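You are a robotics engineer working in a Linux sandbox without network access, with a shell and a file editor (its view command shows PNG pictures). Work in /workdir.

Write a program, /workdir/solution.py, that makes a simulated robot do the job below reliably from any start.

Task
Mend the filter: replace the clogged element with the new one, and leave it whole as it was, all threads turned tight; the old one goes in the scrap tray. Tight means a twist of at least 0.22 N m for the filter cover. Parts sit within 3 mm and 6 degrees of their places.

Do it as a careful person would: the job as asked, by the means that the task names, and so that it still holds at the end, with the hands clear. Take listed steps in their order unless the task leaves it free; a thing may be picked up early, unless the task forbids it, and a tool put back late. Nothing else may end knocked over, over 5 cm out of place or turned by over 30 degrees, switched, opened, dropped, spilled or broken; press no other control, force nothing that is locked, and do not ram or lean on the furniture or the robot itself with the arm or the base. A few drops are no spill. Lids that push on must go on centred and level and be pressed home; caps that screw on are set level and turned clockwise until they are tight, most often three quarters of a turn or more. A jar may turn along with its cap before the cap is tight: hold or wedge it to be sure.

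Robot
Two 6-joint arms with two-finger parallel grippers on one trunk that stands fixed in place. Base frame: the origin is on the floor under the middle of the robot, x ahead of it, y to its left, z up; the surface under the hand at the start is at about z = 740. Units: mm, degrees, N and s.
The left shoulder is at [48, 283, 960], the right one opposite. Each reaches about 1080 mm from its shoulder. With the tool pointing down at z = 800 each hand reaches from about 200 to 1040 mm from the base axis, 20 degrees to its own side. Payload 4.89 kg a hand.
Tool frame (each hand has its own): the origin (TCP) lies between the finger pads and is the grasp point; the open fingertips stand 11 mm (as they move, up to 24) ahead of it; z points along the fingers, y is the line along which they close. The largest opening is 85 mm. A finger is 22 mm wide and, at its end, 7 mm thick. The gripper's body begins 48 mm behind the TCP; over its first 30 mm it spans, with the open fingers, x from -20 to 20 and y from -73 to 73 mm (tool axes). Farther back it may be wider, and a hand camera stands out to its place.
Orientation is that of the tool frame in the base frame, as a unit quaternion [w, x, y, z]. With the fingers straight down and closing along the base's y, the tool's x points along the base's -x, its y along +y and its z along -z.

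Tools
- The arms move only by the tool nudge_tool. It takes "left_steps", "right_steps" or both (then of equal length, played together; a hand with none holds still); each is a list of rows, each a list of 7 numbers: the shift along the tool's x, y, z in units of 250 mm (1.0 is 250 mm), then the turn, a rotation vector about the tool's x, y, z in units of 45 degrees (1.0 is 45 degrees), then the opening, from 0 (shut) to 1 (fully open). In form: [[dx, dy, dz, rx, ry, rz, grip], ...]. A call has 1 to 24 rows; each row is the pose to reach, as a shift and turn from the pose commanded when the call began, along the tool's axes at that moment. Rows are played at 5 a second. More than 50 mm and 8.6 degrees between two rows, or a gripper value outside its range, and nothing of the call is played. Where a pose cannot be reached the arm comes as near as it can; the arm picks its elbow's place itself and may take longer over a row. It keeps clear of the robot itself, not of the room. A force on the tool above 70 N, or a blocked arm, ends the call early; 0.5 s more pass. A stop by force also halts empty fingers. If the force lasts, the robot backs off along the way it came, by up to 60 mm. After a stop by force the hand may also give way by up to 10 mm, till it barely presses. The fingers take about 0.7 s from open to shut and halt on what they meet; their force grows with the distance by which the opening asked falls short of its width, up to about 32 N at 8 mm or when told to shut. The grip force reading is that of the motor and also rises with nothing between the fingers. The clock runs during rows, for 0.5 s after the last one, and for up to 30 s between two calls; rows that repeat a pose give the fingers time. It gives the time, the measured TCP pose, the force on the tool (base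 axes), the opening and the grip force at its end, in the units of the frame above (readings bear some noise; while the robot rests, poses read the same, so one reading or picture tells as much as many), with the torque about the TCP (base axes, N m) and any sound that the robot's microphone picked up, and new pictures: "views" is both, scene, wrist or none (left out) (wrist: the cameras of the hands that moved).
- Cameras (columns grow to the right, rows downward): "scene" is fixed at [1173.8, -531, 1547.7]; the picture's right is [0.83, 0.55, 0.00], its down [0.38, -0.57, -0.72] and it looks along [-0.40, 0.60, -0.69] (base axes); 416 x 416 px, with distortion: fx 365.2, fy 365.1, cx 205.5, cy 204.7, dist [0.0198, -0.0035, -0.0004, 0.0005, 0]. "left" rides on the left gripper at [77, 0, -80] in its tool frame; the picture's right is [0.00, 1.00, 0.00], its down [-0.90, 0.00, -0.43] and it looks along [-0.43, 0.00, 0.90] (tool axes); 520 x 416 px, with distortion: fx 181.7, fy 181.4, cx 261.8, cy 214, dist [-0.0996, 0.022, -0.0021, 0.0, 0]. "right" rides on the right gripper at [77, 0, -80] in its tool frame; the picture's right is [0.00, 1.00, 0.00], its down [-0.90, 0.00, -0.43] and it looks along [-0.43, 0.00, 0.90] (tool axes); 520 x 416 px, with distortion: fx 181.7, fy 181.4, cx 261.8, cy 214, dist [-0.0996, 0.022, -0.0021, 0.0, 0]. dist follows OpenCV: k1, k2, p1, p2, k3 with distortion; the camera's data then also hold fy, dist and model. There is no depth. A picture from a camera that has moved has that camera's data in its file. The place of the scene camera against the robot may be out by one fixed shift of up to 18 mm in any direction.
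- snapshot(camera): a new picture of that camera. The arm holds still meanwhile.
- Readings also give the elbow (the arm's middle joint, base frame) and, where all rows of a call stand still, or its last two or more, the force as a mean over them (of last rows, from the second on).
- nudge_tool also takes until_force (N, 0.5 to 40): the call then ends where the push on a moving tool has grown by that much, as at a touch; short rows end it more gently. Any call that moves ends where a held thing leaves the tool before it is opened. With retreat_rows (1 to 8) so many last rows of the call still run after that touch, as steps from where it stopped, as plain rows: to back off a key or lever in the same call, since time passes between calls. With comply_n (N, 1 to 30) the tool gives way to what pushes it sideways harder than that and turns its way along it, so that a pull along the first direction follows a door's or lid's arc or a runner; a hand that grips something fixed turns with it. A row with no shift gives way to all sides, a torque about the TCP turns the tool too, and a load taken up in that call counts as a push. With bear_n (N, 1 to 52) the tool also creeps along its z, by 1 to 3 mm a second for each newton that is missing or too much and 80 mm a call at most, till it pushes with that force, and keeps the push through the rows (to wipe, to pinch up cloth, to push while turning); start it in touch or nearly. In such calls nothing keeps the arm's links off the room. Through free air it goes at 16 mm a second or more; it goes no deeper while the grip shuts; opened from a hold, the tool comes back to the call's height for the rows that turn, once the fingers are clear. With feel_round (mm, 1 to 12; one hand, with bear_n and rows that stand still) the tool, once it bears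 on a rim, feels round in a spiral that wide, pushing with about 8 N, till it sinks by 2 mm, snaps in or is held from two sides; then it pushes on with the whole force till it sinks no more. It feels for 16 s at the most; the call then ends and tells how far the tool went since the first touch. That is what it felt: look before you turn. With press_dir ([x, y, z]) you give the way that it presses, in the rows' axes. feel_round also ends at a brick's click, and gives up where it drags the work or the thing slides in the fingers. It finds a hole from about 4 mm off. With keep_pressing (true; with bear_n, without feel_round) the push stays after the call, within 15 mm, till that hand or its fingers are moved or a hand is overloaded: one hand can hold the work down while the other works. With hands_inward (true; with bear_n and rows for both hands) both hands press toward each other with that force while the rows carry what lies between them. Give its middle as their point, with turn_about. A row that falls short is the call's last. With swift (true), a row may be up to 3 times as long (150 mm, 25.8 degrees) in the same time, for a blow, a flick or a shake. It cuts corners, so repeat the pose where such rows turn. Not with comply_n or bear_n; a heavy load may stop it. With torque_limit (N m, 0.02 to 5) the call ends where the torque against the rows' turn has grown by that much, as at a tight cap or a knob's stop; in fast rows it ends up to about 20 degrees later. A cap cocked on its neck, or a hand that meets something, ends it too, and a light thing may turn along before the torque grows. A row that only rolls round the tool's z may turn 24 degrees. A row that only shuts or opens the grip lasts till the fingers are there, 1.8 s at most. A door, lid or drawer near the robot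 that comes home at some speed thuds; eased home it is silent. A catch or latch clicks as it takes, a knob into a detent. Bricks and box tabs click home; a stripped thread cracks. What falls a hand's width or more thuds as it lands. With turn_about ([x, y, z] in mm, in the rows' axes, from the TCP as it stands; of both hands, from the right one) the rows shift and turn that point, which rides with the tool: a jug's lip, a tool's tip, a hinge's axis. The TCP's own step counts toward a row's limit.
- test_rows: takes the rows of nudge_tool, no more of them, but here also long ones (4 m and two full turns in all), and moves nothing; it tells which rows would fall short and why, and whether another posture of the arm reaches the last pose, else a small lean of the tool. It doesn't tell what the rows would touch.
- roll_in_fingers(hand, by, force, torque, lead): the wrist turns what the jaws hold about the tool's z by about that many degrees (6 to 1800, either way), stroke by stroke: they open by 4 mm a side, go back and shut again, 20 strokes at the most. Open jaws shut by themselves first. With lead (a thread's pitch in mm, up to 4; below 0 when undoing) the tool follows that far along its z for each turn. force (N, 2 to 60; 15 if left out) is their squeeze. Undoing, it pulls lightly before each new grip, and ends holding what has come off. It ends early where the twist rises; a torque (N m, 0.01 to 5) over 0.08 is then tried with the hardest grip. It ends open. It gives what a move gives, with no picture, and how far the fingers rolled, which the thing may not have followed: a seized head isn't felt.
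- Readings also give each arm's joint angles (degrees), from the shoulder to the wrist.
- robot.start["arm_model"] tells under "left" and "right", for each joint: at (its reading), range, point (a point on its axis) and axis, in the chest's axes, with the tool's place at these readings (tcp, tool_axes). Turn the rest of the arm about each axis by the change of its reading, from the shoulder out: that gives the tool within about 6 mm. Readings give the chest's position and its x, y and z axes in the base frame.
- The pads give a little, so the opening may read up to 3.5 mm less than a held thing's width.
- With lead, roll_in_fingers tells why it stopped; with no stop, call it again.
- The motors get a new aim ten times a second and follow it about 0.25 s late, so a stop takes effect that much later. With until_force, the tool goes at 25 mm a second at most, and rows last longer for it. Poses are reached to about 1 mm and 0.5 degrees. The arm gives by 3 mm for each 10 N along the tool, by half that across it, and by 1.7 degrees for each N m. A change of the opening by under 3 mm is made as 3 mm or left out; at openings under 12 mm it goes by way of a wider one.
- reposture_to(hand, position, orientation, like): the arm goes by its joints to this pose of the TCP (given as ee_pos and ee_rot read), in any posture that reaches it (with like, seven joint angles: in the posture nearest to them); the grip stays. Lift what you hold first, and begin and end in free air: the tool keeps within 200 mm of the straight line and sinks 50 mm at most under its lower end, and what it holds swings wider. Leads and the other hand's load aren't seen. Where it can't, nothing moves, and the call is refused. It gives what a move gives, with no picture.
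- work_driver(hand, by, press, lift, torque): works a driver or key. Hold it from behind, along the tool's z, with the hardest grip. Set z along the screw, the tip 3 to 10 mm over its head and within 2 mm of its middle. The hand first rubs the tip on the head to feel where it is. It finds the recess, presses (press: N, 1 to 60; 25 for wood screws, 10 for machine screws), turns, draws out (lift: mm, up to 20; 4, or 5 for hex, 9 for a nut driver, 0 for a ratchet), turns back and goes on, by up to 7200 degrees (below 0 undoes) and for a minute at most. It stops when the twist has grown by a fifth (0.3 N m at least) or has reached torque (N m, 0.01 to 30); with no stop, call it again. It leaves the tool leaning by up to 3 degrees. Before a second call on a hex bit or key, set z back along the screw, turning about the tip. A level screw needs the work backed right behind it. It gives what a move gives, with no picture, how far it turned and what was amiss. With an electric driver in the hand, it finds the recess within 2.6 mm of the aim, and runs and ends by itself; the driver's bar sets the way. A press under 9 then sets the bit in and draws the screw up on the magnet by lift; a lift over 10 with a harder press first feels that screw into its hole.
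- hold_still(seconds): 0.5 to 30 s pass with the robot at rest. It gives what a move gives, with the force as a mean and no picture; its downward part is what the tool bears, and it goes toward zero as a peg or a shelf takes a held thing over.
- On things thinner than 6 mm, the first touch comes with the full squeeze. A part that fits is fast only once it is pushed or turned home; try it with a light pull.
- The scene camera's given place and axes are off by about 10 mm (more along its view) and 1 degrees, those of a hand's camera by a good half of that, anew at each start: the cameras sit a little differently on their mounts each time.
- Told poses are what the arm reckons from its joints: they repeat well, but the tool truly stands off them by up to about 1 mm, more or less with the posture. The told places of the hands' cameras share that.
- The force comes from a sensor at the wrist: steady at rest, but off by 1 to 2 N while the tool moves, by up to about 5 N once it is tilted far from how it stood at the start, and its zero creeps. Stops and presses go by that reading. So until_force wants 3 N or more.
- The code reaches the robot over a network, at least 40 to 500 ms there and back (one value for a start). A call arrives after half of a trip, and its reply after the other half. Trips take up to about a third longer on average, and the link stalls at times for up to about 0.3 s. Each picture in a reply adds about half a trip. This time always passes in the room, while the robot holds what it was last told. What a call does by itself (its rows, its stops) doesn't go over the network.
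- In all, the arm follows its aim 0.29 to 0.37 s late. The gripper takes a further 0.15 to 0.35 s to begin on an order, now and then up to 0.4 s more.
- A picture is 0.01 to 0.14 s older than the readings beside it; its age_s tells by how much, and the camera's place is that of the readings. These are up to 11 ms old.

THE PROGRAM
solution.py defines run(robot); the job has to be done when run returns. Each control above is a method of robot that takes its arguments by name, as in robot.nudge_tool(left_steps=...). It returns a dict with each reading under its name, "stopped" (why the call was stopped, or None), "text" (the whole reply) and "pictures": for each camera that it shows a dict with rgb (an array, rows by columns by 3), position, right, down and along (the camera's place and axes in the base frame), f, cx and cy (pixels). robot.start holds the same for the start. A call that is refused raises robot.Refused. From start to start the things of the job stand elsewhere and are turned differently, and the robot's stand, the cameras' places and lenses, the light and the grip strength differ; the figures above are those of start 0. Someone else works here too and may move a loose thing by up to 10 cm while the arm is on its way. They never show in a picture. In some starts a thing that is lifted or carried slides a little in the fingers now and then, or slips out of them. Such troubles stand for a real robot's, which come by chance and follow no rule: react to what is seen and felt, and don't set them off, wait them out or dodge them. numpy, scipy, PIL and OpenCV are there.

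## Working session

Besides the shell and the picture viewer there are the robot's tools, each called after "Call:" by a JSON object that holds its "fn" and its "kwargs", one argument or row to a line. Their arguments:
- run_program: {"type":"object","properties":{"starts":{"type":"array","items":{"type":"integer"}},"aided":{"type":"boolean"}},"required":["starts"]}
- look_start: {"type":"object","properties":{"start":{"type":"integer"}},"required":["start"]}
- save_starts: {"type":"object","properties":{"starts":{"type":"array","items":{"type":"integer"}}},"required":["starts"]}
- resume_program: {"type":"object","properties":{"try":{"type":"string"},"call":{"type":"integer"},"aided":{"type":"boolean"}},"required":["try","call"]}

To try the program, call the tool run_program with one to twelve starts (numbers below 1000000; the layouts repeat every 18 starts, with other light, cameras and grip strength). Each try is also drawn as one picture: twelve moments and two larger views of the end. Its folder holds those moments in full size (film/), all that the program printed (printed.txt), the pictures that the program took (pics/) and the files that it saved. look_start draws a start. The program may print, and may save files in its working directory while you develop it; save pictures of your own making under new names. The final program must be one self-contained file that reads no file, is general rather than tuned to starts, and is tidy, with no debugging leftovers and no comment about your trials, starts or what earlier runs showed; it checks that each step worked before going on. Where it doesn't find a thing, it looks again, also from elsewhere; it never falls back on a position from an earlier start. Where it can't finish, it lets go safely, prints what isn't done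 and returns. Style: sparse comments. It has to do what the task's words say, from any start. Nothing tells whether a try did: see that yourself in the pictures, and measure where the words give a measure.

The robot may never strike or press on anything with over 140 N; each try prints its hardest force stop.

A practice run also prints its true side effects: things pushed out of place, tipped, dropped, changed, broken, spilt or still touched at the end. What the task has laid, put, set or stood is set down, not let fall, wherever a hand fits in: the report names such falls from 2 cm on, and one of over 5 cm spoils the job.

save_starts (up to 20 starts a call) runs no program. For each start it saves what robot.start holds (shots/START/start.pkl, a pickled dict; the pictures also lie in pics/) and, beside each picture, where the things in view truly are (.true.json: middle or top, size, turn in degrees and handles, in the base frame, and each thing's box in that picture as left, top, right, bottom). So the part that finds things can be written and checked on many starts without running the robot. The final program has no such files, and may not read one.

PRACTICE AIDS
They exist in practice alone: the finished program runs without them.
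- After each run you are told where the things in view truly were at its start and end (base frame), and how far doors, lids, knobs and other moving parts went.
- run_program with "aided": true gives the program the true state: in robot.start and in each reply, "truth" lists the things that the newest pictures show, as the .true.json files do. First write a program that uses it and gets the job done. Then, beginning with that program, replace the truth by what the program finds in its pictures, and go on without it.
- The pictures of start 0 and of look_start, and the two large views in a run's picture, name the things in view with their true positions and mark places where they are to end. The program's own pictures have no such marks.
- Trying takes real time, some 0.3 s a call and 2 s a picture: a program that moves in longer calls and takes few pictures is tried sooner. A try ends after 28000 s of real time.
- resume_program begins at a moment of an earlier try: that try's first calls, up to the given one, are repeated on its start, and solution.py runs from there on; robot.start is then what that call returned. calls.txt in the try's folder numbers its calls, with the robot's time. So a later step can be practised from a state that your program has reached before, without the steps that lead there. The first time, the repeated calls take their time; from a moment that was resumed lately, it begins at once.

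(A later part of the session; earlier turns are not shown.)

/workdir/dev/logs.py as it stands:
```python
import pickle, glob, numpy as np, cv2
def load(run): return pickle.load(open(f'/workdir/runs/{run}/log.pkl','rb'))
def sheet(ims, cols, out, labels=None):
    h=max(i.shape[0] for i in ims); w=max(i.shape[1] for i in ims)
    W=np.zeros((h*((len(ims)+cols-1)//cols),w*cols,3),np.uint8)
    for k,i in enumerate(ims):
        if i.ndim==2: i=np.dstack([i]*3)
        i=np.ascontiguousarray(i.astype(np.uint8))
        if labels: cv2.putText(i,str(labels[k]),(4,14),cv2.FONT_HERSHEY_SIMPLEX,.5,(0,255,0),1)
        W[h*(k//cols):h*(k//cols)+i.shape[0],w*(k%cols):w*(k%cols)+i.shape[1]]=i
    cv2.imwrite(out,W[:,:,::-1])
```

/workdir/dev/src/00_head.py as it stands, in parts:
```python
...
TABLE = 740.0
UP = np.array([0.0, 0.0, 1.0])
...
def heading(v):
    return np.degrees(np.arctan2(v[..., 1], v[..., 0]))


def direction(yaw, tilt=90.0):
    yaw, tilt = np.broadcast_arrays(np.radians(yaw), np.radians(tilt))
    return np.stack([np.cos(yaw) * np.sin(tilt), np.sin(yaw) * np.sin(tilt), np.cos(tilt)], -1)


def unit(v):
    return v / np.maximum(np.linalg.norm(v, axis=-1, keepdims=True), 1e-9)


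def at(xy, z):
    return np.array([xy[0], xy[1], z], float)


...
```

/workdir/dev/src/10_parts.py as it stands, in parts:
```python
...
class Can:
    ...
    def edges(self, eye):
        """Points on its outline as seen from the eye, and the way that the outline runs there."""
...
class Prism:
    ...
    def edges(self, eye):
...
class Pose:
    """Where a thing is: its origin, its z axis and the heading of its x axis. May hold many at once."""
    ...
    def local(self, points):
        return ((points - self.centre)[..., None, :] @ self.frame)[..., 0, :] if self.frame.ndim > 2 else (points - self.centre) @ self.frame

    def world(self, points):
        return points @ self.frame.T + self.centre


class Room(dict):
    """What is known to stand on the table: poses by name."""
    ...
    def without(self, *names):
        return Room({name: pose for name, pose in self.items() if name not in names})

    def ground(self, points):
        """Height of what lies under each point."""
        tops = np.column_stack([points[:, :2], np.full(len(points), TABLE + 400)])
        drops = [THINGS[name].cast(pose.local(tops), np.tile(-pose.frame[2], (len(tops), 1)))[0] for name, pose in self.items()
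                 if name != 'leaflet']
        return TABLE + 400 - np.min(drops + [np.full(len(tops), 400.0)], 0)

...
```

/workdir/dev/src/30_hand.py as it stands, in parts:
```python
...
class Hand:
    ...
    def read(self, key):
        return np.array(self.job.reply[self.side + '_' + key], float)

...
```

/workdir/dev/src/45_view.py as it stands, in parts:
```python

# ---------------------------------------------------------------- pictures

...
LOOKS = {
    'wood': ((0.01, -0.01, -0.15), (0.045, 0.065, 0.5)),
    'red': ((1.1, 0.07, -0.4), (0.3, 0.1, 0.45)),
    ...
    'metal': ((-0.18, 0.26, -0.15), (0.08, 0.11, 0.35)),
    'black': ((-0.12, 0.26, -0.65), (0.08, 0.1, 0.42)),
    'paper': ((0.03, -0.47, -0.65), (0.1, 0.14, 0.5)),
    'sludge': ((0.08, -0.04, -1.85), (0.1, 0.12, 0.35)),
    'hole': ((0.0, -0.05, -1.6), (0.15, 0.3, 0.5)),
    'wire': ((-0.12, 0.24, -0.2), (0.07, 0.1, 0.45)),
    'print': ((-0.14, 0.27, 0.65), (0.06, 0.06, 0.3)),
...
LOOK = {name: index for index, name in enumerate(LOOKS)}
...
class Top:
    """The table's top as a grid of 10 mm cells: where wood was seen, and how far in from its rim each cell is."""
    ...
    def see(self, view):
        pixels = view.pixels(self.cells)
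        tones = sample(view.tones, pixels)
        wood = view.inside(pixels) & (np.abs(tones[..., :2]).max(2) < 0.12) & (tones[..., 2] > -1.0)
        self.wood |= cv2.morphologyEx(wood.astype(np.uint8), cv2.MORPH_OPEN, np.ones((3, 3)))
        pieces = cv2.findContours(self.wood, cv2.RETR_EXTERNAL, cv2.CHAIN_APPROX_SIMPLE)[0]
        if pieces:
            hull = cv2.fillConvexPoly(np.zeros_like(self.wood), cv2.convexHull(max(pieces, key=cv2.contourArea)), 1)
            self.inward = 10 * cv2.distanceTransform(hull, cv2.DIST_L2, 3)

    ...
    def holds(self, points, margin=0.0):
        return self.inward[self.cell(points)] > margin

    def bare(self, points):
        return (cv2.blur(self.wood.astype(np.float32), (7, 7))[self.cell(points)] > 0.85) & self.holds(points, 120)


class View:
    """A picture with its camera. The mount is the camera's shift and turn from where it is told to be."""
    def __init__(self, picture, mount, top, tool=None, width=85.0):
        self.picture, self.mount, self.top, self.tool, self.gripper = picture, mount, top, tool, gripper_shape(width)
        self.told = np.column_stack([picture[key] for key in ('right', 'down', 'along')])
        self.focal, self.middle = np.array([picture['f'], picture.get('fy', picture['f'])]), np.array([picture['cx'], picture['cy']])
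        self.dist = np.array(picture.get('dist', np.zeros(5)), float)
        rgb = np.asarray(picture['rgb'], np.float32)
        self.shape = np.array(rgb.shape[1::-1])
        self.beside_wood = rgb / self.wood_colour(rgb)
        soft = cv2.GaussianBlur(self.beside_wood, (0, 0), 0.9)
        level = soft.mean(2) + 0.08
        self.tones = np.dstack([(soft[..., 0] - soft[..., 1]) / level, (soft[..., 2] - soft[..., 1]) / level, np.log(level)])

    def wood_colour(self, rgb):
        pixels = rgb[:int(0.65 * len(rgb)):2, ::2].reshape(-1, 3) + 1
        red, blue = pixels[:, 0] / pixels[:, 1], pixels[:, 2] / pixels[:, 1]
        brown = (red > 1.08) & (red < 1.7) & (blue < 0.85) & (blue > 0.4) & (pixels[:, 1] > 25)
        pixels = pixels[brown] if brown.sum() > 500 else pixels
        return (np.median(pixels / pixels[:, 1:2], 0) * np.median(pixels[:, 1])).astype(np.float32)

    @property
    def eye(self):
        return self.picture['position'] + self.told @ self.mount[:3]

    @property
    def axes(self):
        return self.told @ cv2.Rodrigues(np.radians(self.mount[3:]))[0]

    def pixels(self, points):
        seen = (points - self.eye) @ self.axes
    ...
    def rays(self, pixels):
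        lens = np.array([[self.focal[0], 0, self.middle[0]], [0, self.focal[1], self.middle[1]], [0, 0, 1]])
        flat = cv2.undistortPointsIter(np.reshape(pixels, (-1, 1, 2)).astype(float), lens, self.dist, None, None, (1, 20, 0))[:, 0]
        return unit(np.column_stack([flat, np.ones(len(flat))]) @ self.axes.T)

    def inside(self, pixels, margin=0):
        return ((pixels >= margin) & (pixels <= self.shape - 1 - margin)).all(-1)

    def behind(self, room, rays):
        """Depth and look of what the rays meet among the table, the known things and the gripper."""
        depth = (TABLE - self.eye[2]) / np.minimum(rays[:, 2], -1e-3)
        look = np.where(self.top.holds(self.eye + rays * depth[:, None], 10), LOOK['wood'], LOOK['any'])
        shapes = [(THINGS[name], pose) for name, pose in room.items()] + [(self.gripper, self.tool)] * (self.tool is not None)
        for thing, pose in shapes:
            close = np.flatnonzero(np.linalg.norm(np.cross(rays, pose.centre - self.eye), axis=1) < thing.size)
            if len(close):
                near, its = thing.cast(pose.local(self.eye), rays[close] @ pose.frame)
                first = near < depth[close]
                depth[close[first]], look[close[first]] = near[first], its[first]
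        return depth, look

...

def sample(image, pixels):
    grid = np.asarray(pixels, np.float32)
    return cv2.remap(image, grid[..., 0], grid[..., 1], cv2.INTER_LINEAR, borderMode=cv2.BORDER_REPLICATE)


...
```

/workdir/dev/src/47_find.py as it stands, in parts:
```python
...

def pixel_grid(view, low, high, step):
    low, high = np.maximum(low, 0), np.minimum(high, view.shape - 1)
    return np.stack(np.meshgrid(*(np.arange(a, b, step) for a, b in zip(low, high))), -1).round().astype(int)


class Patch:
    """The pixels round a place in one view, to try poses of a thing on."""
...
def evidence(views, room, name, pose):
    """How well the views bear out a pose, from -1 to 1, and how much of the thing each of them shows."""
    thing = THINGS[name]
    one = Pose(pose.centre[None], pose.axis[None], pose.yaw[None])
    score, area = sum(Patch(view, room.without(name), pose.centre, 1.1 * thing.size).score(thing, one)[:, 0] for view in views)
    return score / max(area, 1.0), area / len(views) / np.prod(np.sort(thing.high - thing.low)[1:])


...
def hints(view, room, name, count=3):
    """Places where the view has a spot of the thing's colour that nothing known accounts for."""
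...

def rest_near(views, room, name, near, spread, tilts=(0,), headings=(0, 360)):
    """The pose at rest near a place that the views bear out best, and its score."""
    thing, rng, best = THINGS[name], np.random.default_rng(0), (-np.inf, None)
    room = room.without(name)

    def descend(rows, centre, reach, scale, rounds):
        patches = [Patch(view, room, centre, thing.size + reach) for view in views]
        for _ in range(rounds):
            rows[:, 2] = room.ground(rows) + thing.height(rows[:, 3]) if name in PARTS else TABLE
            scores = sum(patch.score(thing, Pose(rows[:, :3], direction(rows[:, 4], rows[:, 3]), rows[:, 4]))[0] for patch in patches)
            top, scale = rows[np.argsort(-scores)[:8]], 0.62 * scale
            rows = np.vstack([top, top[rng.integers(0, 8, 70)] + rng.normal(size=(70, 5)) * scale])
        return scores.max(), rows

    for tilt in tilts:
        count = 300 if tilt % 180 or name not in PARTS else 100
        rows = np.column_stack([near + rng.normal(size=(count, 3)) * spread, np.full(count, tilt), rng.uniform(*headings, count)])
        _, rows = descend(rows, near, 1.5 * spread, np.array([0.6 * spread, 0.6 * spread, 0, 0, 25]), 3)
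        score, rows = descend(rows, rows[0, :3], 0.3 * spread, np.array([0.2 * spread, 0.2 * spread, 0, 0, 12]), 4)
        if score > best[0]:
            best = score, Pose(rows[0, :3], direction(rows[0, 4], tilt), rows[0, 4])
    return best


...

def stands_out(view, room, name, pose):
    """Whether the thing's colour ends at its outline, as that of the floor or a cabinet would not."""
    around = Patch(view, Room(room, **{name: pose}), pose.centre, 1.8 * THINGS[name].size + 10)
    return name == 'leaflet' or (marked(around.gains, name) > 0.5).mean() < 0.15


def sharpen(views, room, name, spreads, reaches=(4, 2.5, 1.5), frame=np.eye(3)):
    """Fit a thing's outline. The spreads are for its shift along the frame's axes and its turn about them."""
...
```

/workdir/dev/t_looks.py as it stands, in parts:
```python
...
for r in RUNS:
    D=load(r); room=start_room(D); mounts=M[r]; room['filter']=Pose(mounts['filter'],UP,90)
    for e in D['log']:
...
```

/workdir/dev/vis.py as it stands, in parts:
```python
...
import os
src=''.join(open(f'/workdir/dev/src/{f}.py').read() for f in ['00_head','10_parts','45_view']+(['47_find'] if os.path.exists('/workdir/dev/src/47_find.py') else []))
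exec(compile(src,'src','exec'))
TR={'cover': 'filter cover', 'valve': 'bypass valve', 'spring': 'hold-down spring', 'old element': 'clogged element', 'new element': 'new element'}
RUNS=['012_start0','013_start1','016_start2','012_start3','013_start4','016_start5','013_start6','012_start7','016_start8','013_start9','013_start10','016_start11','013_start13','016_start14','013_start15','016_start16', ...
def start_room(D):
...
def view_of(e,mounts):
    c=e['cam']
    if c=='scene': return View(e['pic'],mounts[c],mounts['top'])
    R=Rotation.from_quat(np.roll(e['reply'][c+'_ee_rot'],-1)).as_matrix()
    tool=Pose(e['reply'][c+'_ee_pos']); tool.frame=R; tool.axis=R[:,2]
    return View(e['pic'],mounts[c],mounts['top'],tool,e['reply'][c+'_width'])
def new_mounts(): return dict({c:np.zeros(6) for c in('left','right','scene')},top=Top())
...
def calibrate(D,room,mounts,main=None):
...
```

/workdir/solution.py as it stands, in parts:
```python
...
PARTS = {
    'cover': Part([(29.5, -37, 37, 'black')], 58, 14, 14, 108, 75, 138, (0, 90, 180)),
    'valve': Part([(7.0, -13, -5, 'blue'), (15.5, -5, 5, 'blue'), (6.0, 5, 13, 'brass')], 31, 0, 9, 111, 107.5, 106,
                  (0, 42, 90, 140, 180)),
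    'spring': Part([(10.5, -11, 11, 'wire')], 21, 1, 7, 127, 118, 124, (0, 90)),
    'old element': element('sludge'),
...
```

View /workdir/pics/m.png

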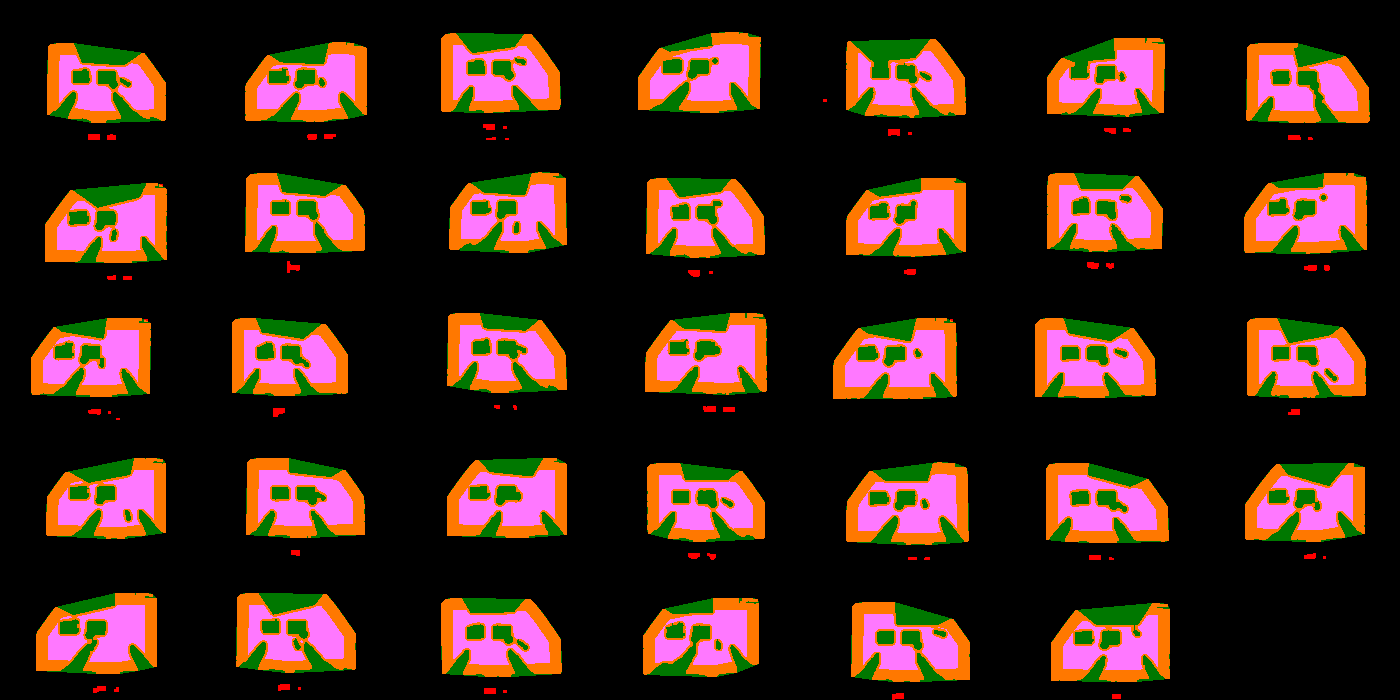

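```bash
cd /workdir/dev && python - <<'E'
s=open('src/47_find.py').read()
a=s.index("def rest_near"); b=s.index("def stands_out")
s=s[:a]+'''def descend(views, room, name, rows, reach, scale, rounds):
    """Improve rows of (x, y, z, tilt, heading) by trial. With no scale for z they rest on what lies under them."""
    thing, rng = THINGS[name], np.random.default_rng(0)
    patches = [Patch(view, room, np.median(rows[:, :3], 0), thing.size + reach) for view in views]
    for _ in range(rounds):
        if not scale[2]:
            rows[:, 2] = room.ground(rows) + thing.height(rows[:, 3]) if name in PARTS else TABLE
        scores = sum(patch.score(thing, pose_of(rows))[0] for patch in patches)
        top, scale = rows[np.argsort(-scores)[:8]], 0.62 * np.array(scale)
        rows = np.vstack([top, top[rng.integers(0, 8, 70)] + rng.normal(size=(70, 5)) * scale])
    return scores.max(), rows


def pose_of(rows):
    return Pose(rows[..., :3], direction(rows[..., 4], rows[..., 3]), rows[..., 4])


def rest_near(views, room, name, near, spread):
    """The pose at rest near a place that the views bear out best, with its score."""
    rng, room, found = np.random.default_rng(0), room.without(name), []
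    for tilt in PARTS[name].rests if name in PARTS else (0,):
        count = 300 if tilt % 180 or name not in PARTS else 100
        headings = rng.uniform(30, 150, count) if name == 'leaflet' else rng.uniform(0, 360, count)
        rows = np.column_stack([near + rng.normal(size=(count, 3)) * spread, np.full(count, tilt), headings])
        rows = descend(views, room, name, rows, 1.5 * spread, [0.6 * spread, 0.6 * spread, 0, 0, 25], 3)[1]
        rows[8:24] = np.tile(rows[:8], (2, 1)) + np.outer(np.repeat([180 * (name != 'leaflet'), 0], 8), [0, 0, 0, 0, 1])
        score, rows = descend(views, room, name, rows, 0.4 * spread, [0.2 * spread, 0.2 * spread, 0, 0, 12], 4)
        found.append((score, pose_of(rows[0])))
    return max(found, key=lambda item: item[0])


def spot(views, room, name):
    """Where a thing is that may be anywhere in the newest view, or None."""
    found = [rest_near(views, room, name, near, 6 + 0.3 * THINGS[name].size) for near in hints(views[-1], room, name)]
    for _, pose in sorted(found, key=lambda item: -item[0]):
        quality, shown = evidence(views, room, name, pose)
        if quality > 0.3 and shown > (0.3 if name in PARTS else 0.12) and stands_out(views[-1], room, name, pose):
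            return pose
    return None


def coil_axis(views, centre):
    """The spring's axis: it runs across the lines of its coils in every view."""
    planes = np.zeros((3, 3))
    for view in views:
        middle, ray = view.pixels(centre), unit(centre - view.eye)
        radius = 8 * view.focal[0] / np.linalg.norm(centre - view.eye)
        pixels = pixel_grid(view, middle - radius, middle + radius, 1).reshape(-1, 2)
        pixels = pixels[np.linalg.norm(pixels - middle, axis=1) < radius]
        if len(pixels) > 20:
            slopes = np.column_stack([cv2.Scharr(view.tones[..., 2], -1, *order)[pixels[:, 1], pixels[:, 0]] for order in ((1, 0), (0, 1))])
            (weak, strong), ways = np.linalg.eigh(slopes.T @ slopes)
            side = unit(np.cross(*view.rays(middle + np.outer([-1, 1], ways[:, 0]))))
            normal = unit(np.cross(ray, side))
            planes += (strong - weak) / (strong + weak) * np.outer(normal, normal) + 0.05 * np.outer(ray, ray)
    choices = np.vstack([direction(np.arange(0.0, 180.0, 2.0)), UP])
    return choices[np.argmin(((choices @ planes) * choices).sum(1))]


def study(views, room, name, near):
    """The pose of a part from several close views, however it lies."""
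    part, rest = PARTS[name], rest_near(views, room, name, near, 4 + 0.15 * PARTS[name].size)[1]
    room = room.without(name)
    rows = np.tile([*rest.centre, rest.tilt, rest.yaw], (60, 1))
    rows[1:] += np.random.default_rng(0).normal(size=(59, 5)) * [3, 3, 4, 8, 8]
    pose = pose_of(descend(views, room, name, rows, 10, [2.5, 2.5, 3, 7, 7], 6)[1][0])
    if name == 'spring':
        pose = Pose(pose.centre, coil_axis(views, pose.centre))
    else:
        pose = sharpen(views, Room(room, **{name: pose}), name, [3, 3, 3, 6, 6, 6])
    tilt = min(part.rests, key=lambda rest: abs(rest - pose.tilt))
    height = room.ground(pose.centre[None])[0] + part.height(tilt)
    if abs(tilt - pose.tilt) < 60 / part.size ** 0.6 and abs(height - pose.centre[2]) < 3.5:
        pose = Pose(at(pose.centre, height), direction(heading(pose.axis), tilt))
    return pose


'''+s[b:]
open('src/47_find.py','w').write(s)
E
cat > t_lost.py <<'E'
from vis import *
import time
ims=[];lab=[]
for s in (2,5,8,11,14,16):
    r=f'016_start{s}'; D=load(r); room=start_room(D); mounts=new_mounts()
    for e in D['log'][:7]: mounts['top'].see(view_of(e,mounts))
    for c in ('left','right'): mounts['top'].see(View(D['start']['pictures'][c],mounts[c],mounts['top']))
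    calibrate(D,room,mounts); del room['cover'],room['new element']
    T={}
    for e in D['log']:
        if e['tag'].startswith(('scan','near','end')): T.update(e['truth'])
    scans=[view_of(e,mounts) for e in D['log'] if e['tag']=='scan']
    for n in ('cover','old element','new element','valve','spring'):
        t0=time.time(); p=None
        for k in (1,2,0,3,5,6,4,7):
            if k<len(scans): p=spot([scans[k]],room,n)
            if p is not None: break
        t=T.get(TR[n],dict(centre=[0,0,0],tilt=0)); c=np.array(t['centre'])
        if p is None: print(r,n,'NONE',c); continue
        line=f'{r} {n:12s} scan{k} {(p.centre-c).round()} tilt {p.tilt:.0f}/{t["tilt"]} q {evidence([scans[k]],room,n,p)[0]:.2f} {time.time()-t0:.1f}s'
        near=[view_of(e,mounts) for e in D['log'] if e['tag']=='near:'+n]
        if near and np.linalg.norm(p.centre-c)<40:
            t0=time.time(); p=study(near,room,n,p.centre); q=evidence(near,room,n,p)
            line+=f' | {(p.centre-c).round(1)} tilt {p.tilt:.0f} head {heading(p.axis):.0f} q {q[0]:.2f} s {q[1]:.2f} {time.time()-t0:.1f}s'
            v=near[0]; u=v.pixels(p.centre); k=PARTS[n].size*1.4*v.focal[0]/np.linalg.norm(p.centre-v.eye); sc=100/k
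            im=cv2.warpAffine(v.picture['rgb'],np.array([[1/sc,0,u[0]-k],[0,1/sc,u[1]-k]]),(200,200),flags=cv2.INTER_CUBIC|cv2.WARP_INVERSE_MAP)
            for so in PARTS[n].solids:
                for q in (v.pixels(p.world(so.edges(p.local(v.eye))[0]))-u+k)*sc: cv2.circle(im,(int(q[0]),int(q[1])),0,(255,0,255) if so.look in('hole','brass') else (0,255,0),-1)
            ims.append(im); lab.append(s)
        room[n]=p; print(line)
sheet(ims,7,'/workdir/pics/m.png',lab)
E
python t_lost.py
```

```text
016_start2 cover        scan6 [ 480. -909.  747.] tilt 0/90 q 0.96 2.9s
016_start2 old element  scan1 [-1. -0.  0.] tilt 0/0 q 0.54 0.4s | [0.  0.3 0.1] tilt 0 head -180 q 0.76 s 0.78 0.3s
016_start2 new element  scan1 [-2.  1.  0.] tilt 0/0 q 0.48 0.4s | [-1.1  0.4  0.1] tilt 0 head -180 q 0.85 s 0.76 0.3s
016_start2 valve        scan1 [1. 3. 0.] tilt 0/0 q 0.66 0.4s | [-0.8  0.4  0. ] tilt 0 head 180 q 0.79 s 0.83 0.5s
016_start2 spring       scan1 [ 0. -2. -0.] tilt 90/90 q 0.80 0.2s | [  5.7   8.2 -10.4] tilt 0 head 0 q 0.10 s 0.93 0.1s
016_start5 cover        scan1 [ 750. -370.   -0.] tilt 90/90 q 0.92 0.5s
016_start5 old element  scan1 [1. 1. 0.] tilt 0/0 q 0.90 0.4s | [1.2 0.5 0.1] tilt 0 head -180 q 0.66 s 0.78 0.3s
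016_start5 new element  scan1 [ 0. -0.  0.] tilt 0/0 q 0.75 0.4s | [1.5 0.1 0.1] tilt 0 head -180 q 0.84 s 0.78 0.3s
016_start5 valve        scan1 [ 3. -2. -1.] tilt 180/143 q 0.92 0.3s | [ 0.4 -0.4 -1. ] tilt 180 head 81 q 0.91 s 0.83 0.5s
016_start5 spring       scan1 [611. -75.  -0.] tilt 90/90 q 0.97 0.2s
016_start8 cover        scan1 [ 0. -3. -0.] tilt 90/90 q 0.89 0.5s | [-0.   0.3 -0.5] tilt 90 head 13 q 0.90 s 1.07 0.4s
016_start8 old element  scan1 [-3. -3. -0.] tilt 90/90 q 0.82 0.4s | [-0.1 -1.3 -0.5] tilt 90 head -43 q 0.80 s 1.01 0.3s
016_start8 new element  scan1 [1. 0. 0.] tilt 0/0 q 0.79 0.4s | [ 1.1 -0.2  0.1] tilt 0 head -180 q 0.85 s 0.79 0.3s
016_start8 valve        scan1 [753. 227. 755.] tilt 142/0 q 0.99 0.6s
016_start8 spring       scan1 [ 2.  0. -0.] tilt 90/180 q 0.65 0.2s | [ 0.8  0.4 -0.5] tilt 90 head 8 q 0.54 s 1.14 0.1s
016_start11 cover        scan1 [ 0.  1. -0.] tilt 90/90 q 0.94 0.5s | [ 1.   0.6 -0.5] tilt 90 head 93 q 0.96 s 1.08 0.3s
016_start11 old element  scan1 [-0.  0.  0.] tilt 0/0 q 0.74 0.4s | [0.5 0.8 0.1] tilt 0 head -180 q 0.82 s 0.79 0.3s
016_start11 new element  scan1 [-1. -0.  0.] tilt 0/0 q 0.75 0.4s | [0.5 0.7 0.1] tilt 0 head -180 q 0.84 s 0.77 0.3s
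016_start11 valve        scan1 [-0.  6.  2.] tilt 90/42 q 0.59 0.3s | [1.  0.1 0.7] tilt 42 head -53 q 0.74 s 0.78 0.5s
016_start11 spring       scan1 [520.  72.  -0.] tilt 90/90 q 0.93 0.2s
016_start14 cover        scan1 [ 5. -1. -0.] tilt 90/90 q 0.94 0.5s | [ 2.3  0.5 -0.5] tilt 90 head 147 q 0.91 s 1.05 0.3s
016_start14 old element  scan1 [-1.  2.  0.] tilt 0/0 q 0.88 0.4s | [0.1 0.4 0.1] tilt 0 head -180 q 0.81 s 0.76 0.3s
016_start14 new element  scan1 [1. 2. 0.] tilt 90/90 q 0.83 0.4s | [1.9 0.7 0.5] tilt 90 head 51 q 0.84 s 1.00 0.3s
016_start14 valve        scan1 [-4.  2.  2.] tilt 90/42 q 0.69 0.3s | [0.6 1.  0.7] tilt 42 head -30 q 0.70 s 0.72 0.5s
016_start14 spring       scan1 [   3. -848.   -0.] tilt 90/90 q 0.99 0.2s
016_start16 cover        scan1 [-2.  4. -0.] tilt 90/90 q 0.82 0.4s | [-0.8  1.6 -0.5] tilt 90 head 169 q 0.90 s 1.08 0.3s
016_start16 old element  scan1 [1. 0. 0.] tilt 0/0 q 0.92 0.4s | [1.6 0.6 0.1] tilt 0 head -180 q 0.77 s 0.75 0.3s
016_start16 new element  scan1 [-2.  0.  0.] tilt 0/0 q 0.74 0.4s | [1.7 0.6 0.1] tilt 0 head 180 q 0.74 s 0.76 0.3s
016_start16 valve        scan1 [ 2. -1. -1.] tilt 42/42 q 0.75 0.4s | [ 0.2  0.1 -0.8] tilt 42 head -130 q 0.78 s 0.80 0.5s
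016_start16 spring       scan1 [ 1. -0. -0.] tilt 90/90 q 0.57 0.2s | [ 1.6  1.9 -0.5] tilt 90 head 40 q 0.40 s 1.11 0.1s
```

View /workdir/pics/m.png

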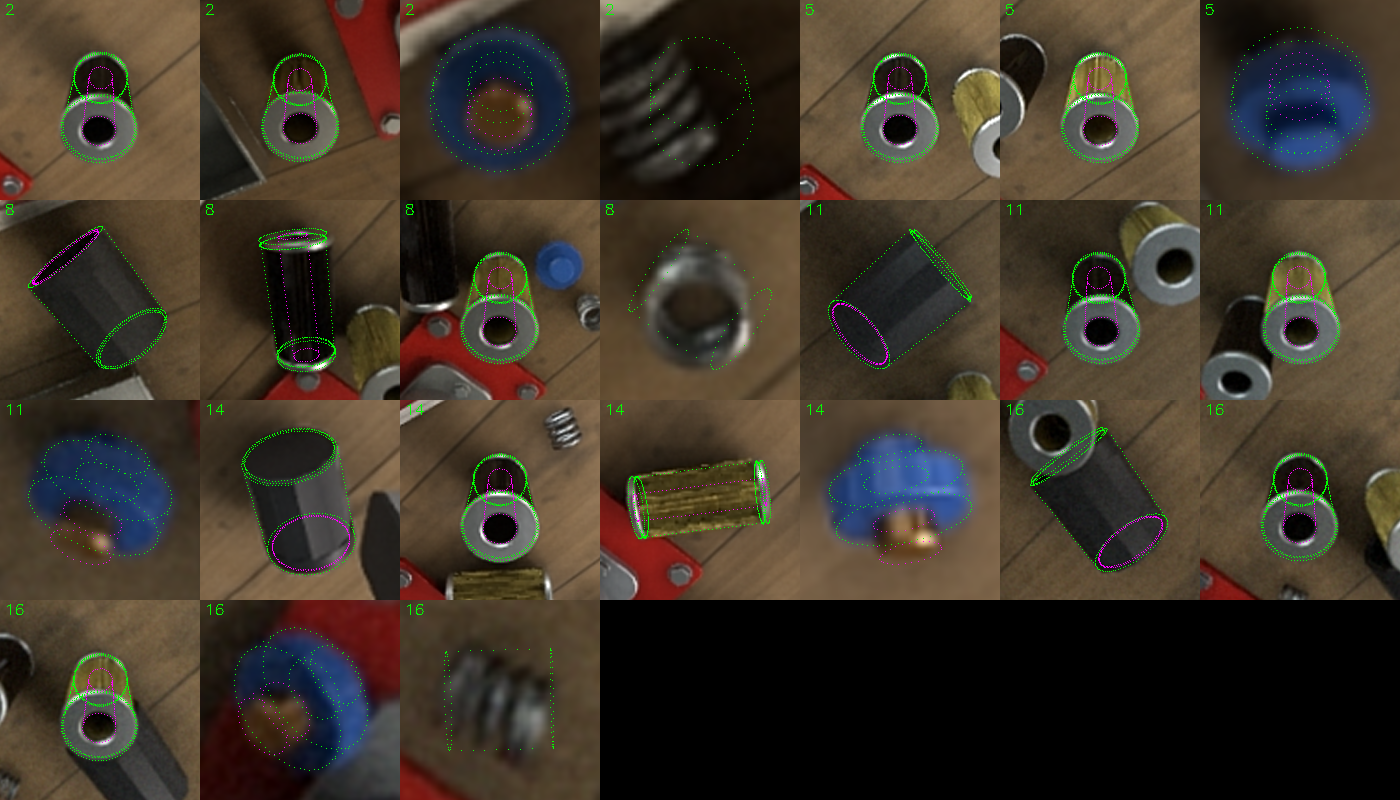

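```bash
cd /workdir/dev && python - <<'E'
s=open('src/45_view.py').read()
s=s.replace('''        level = soft.mean(2) + 0.08
        self.tones = np.dstack([(soft[..., 0] - soft[..., 1]) / level, (soft[..., 2] - soft[..., 1]) / level, np.log(level)])
''','''        level = soft.mean(2) + 0.06
        tints = (soft[..., ::2] - soft[..., 1:2]) / level[..., None]
        wood = (np.abs(tints).max(2) < 0.15).astype(np.float32)
        light = (cv2.GaussianBlur(level * wood, (0, 0), 22) + 0.05) / (cv2.GaussianBlur(wood, (0, 0), 22) + 0.05)
        self.tones = np.dstack([tints, np.log(level / light)])
''')
open('src/45_view.py','w').write(s)
s=open('t_looks.py').read()
s=s.replace("mounts=M[r];","mounts=M[r]; mounts['top']=Top();")
open('t_looks.py','w').write(s)
E
python t_looks.py; cat > t_top.py <<'E'
from vis import *
M=pickle.load(open('mounts.pkl','rb')); ims=[]
for r in RUNS[:14]:
    D=load(r); mounts=M[r]; top=mounts['top']=Top()
    for c in ('left','right'): top.see(View(D['start']['pictures'][c],mounts[c],top))
    for e in D['log'][:7]: top.see(view_of(e,mounts))
    ims.append(np.dstack([top.wood*255,(top.inward>0)*120,top.bare(top.cells)*255]))
sheet(ims,7,'/workdir/pics/m.png')
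E
python t_top.py
```

```text
wood          u [-0.02 -0.01  0.01  0.02  0.05] v [-0.08 -0.04 -0.01  0.01  0.04] l [-0.29 -0.06  0.01  0.06  0.11]
red           u [0.57 0.99 1.2  1.34 1.45] v [-0.04  0.02  0.07  0.12  0.19] l [-0.85 -0.45 -0.26 -0.13  0.06]
brass         u [-0.17 -0.13 -0.05  0.31  1.1 ] v [-0.49 -0.39 -0.13  0.19  0.32] l [-0.63 -0.33 -0.07  0.29  0.64]
steel         u [-0.21 -0.19 -0.17 -0.08  0.03] v [0.21 0.27 0.32 0.34 0.36] l [-0.36 -0.08  0.2   0.48  0.79]
metal         u [-0.25 -0.24 -0.22 -0.19 -0.17] v [0.26 0.29 0.32 0.34 0.35] l [-0.65 -0.35 -0.01  0.26  0.58]
black         u [-0.19 -0.17 -0.15 -0.03  0.08] v [0.05 0.19 0.32 0.34 0.36] l [-1.16 -0.8  -0.52 -0.31 -0.09]
paper         u [-0.1  -0.07  0.02  0.16  0.3 ] v [-0.79 -0.67 -0.5  -0.35 -0.28] l [-1.52 -1.24 -0.75 -0.14  0.15]
hole          u [-0.2  -0.15 -0.03  0.11  0.24] v [-0.76 -0.6  -0.16  0.17  0.32] l [-2.5  -2.15 -1.46 -0.58  0.06]
print         u [-0.16 -0.15 -0.13  0.57  0.99] v [0.13 0.18 0.28 0.3  0.31] l [-0.59 -0.19  0.58  0.88  1.  ]
any           u [-0.22 -0.17 -0.13 -0.04  0.02] v [-0.01  0.1   0.25  0.31  0.35] l [-1.28 -0.86 -0.47  0.06  0.54]
blue          u [-0.44 -0.42 -0.39 -0.35 -0.3 ] v [0.9  1.02 1.1  1.16 1.2 ] l [-0.55 -0.24  0.1   0.33  0.47]
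sludge        u [-0.1   0.01  0.1   0.18  0.27] v [-0.25 -0.16 -0.06  0.06  0.18] l [-2.34 -1.95 -1.35 -0.82 -0.36]
wire          u [-0.2  -0.17 -0.14 -0.04  0.14] v [-0.22  0.11  0.29  0.35  0.42] l [-0.83 -0.49 -0.12  0.28  0.64]
black-lying   u [-0.2  -0.18 -0.15 -0.11 -0.04] v [0.09 0.26 0.32 0.34 0.36] l [-1.2  -0.76 -0.41 -0.01  0.31]
wire-lying    u [-0.19 -0.17 -0.14 -0.09 -0.01] v [0.06 0.18 0.27 0.32 0.35] l [-0.82 -0.42 -0.06  0.28  0.56]
sludge-lying  u [-0.03  0.03  0.1   0.19  0.26] v [-0.17 -0.1  -0.02  0.07  0.17] l [-1.98 -1.83 -1.63 -1.45 -1.21]
paper-lying   u [-0.07 -0.05 -0.04 -0.02 -0.  ] v [-0.57 -0.49 -0.41 -0.35 -0.31] l [-0.56 -0.38 -0.16  0.03  0.16]
```

View /workdir/pics/m.png

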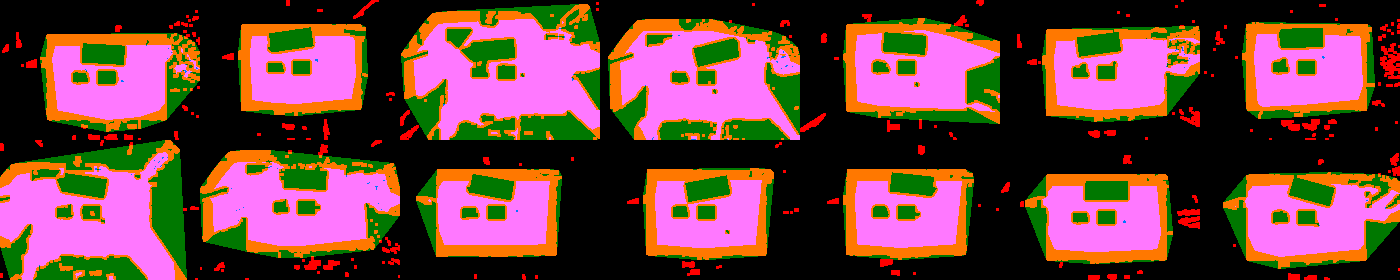

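```bash
cd /workdir/dev && python - <<'E'
s=open('src/45_view.py').read()
s=s.replace('''        wood = (np.abs(tints).max(2) < 0.15).astype(np.float32)
''','''        self.wood = (np.abs(tints).max(2) < 0.11) & (level > 0.42)
        wood = self.wood.astype(np.float32)
''')
a=s.index("    def wood_colour"); b=s.index("    @property\n    def eye")
s=s[:a]+'''    def wood_colour(self, rgb):
        """The commonest of the browner colours where the view meets the middle of the table."""
        pixels = pixel_grid(self, (0, 0), self.shape * [1, 0.65], 3).reshape(-1, 2)
        rays = self.rays(pixels)
        places = self.eye + rays * (TABLE - self.eye[2]) / np.minimum(rays[:, 2:], -1e-3)
        middle = (np.abs(places[:, :2] - [780, 0]) < [350, 480]).all(1)
        colours = cv2.blur(rgb, (3, 3))[pixels[:, 1], pixels[:, 0]][middle | (middle.sum() < 1500)] + 1
        colours = colours[(colours[:, 0] < 2 * colours[:, 1]) & (colours[:, 1] > 0.5 * np.median(colours[:, 1]))]
        blue = colours[:, 2] / colours[:, 1]
        colours = colours[np.abs(blue - np.percentile(blue, 20)) < 0.06]
        return (np.median(colours / colours[:, 1:2], 0) * np.median(colours[:, 1])).astype(np.float32)

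'''+s[b:]
s=s.replace('''        tones = sample(view.tones, pixels)
        wood = view.inside(pixels) & (np.abs(tones[..., :2]).max(2) < 0.12) & (tones[..., 2] > -1.0)
        self.wood |= cv2.morphologyEx(wood.astype(np.uint8), cv2.MORPH_OPEN, np.ones((3, 3)))
        pieces = cv2.findContours(self.wood, cv2.RETR_EXTERNAL, cv2.CHAIN_APPROX_SIMPLE)[0]
''','''        wood = view.inside(pixels) & (sample(view.wood.astype(np.float32), pixels) > 0.5)
        self.wood |= cv2.medianBlur(wood.astype(np.uint8), 3)
        broad = cv2.morphologyEx(self.wood, cv2.MORPH_OPEN, np.ones((9, 9)))
        pieces = cv2.findContours(broad, cv2.RETR_EXTERNAL, cv2.CHAIN_APPROX_SIMPLE)[0]
''')
s=s.replace("self.top.holds(self.eye + rays * depth[:, None], 10)","self.top.holds(self.eye + rays * depth[:, None], 30)")
g='''def pixel_grid(view, low, high, step):
    low, high = np.maximum(low, 0), np.minimum(high, view.shape - 1)
    return np.stack(np.meshgrid(*(np.arange(a, b, step) for a, b in zip(low, high))), -1).round().astype(int)


'''
s=s.replace("def sample(",g+"def sample(")
open('src/45_view.py','w').write(s)
s=open('src/47_find.py').read()
s=s.replace(g,'')
open('src/47_find.py','w').write(s)
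E
sed -i 's/RUNS\[:14\]/RUNS/' t_top.py; python t_looks.py | cut -c1-14,82-; python t_top.py
```

```text
wood           l [-0.3  -0.07  0.01  0.05  0.1 ]
red           0.91 -0.48 -0.28 -0.16  0.03]
brass          l [-0.7  -0.39 -0.12  0.23  0.58]
steel         0.44 -0.15  0.16  0.42  0.68]
metal         0.68 -0.38 -0.05  0.2   0.44]
black         1.41 -0.94 -0.56 -0.35 -0.15]
paper          l [-1.54 -1.26 -0.78 -0.16  0.13]
hole           l [-2.64 -2.28 -1.52 -0.62  0.02]
print         0.58 -0.18  0.61  0.89  0.99]
any            l [-1.68 -1.16 -0.67 -0.04  0.26]
blue          0.52 -0.26  0.05  0.23  0.44]
sludge         l [-2.54 -2.29 -1.92 -1.41 -0.91]
wire           l [-0.86 -0.52 -0.14  0.26  0.62]
black-lying   1.58 -0.87 -0.51 -0.07  0.22]
wire-lying    0.81 -0.46 -0.09  0.22  0.5 ]
sludge-lying   l [-2.41 -2.23 -2.03 -1.84 -1.62]
paper-lying    l [-0.63 -0.45 -0.21 -0.01  0.13]
```

View /workdir/pics/m.png

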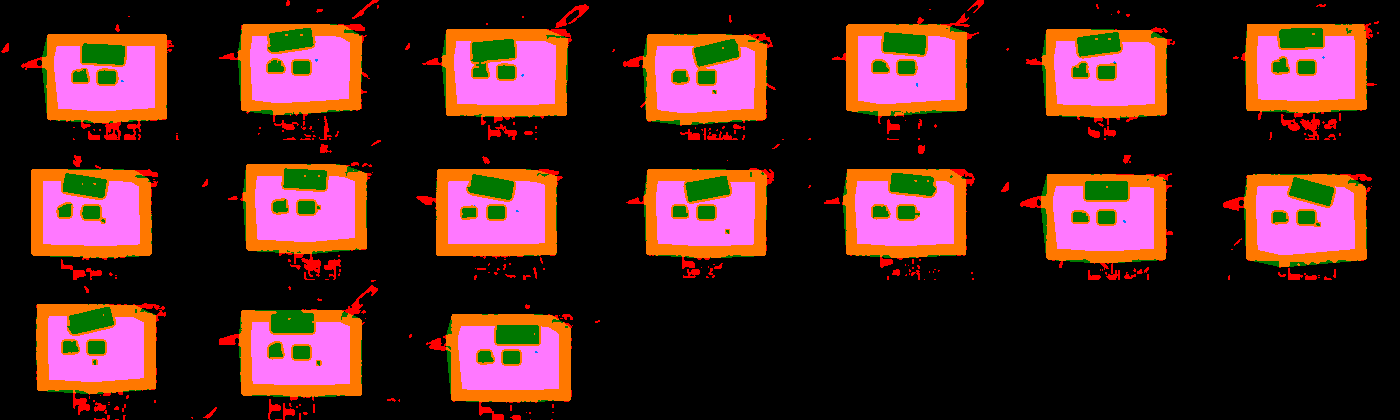

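```bash
cd /workdir/dev && python - <<'E'
s=open('src/45_view.py').read()
s=s.replace("depth[:, None], 30), LOOK['wood']","depth[:, None], 55), LOOK['wood']")
s=s.replace("'wood': ((0.01, -0.01, -0.15), (0.045, 0.065, 0.5))","'wood': ((0.02, -0.02, -0.2), (0.05, 0.07, 0.5))")
s=s.replace("'wire': ((-0.12, 0.24, -0.2), (0.07, 0.1, 0.45))","'wire': ((-0.12, 0.24, -0.25), (0.07, 0.1, 0.55))")
s=s.replace("'black': ((-0.12, 0.26, -0.65), (0.08, 0.1, 0.42))","'black': ((-0.12, 0.27, -0.65), (0.08, 0.1, 0.45))")
s=s.replace("'sludge': ((0.08, -0.04, -1.85), (0.1, 0.12, 0.35))","'sludge': ((0.09, -0.05, -1.95), (0.11, 0.13, 0.4))")
s=s.replace("'hole': ((0.0, -0.05, -1.6), (0.15, 0.3, 0.5))","'hole': ((0.0, -0.05, -1.8), (0.15, 0.3, 0.55))")
open('src/45_view.py','w').write(s)
E
cat > t_coil.py <<'E'
from vis import *
M=pickle.load(open('mounts.pkl','rb')); ims=[];lab=[]
for r in ['016_start%d'%s for s in (2,5,8,11,14,16)]+['013_start9','013_start17']:
    D=load(r); mounts=M[r]; mounts['top']=Top()
    for e in D['log']:
        if e['tag'] not in('near:spring','see:valve') or 'hold-down spring' not in e['truth']: continue
        if e['tag']=='see:valve' and r.startswith('016'): continue
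        view=view_of(e,mounts); t=e['truth']['hold-down spring']; centre=np.array(t['centre'])
        middle=view.pixels(centre); radius=9*view.focal[0]/np.linalg.norm(centre-view.eye)
        pixels=pixel_grid(view,middle-radius,middle+radius,1).reshape(-1,2); pixels=pixels[np.linalg.norm(pixels-middle,axis=1)<radius]
        g=cv2.GaussianBlur(view.beside_wood.mean(2),(0,0),.6); g=np.log(g+.1)
        sl=np.column_stack([cv2.Scharr(g,-1,*o)[pixels[:,1],pixels[:,0]] for o in((1,0),(0,1))]); (w,s),ways=np.linalg.eigh(sl.T@sl)
        k=radius*2.4; im=cv2.warpAffine(view.picture['rgb'],np.array([[k/70,0,middle[0]-k],[0,k/70,middle[1]-k]]),(140,140),flags=cv2.INTER_CUBIC|cv2.WARP_INVERSE_MAP)
        d=(ways[:,1]*50).astype(int); cv2.line(im,(70-d[0],70-d[1]),(70+d[0],70+d[1]),(255,0,255),1); ims.append(im); lab.append('%d %.2f'%(t['tilt'],(s-w)/(s+w)))
sheet(ims,10,'/workdir/pics/m.png',lab)
E
python t_coil.py
```

```text
(no output)
```

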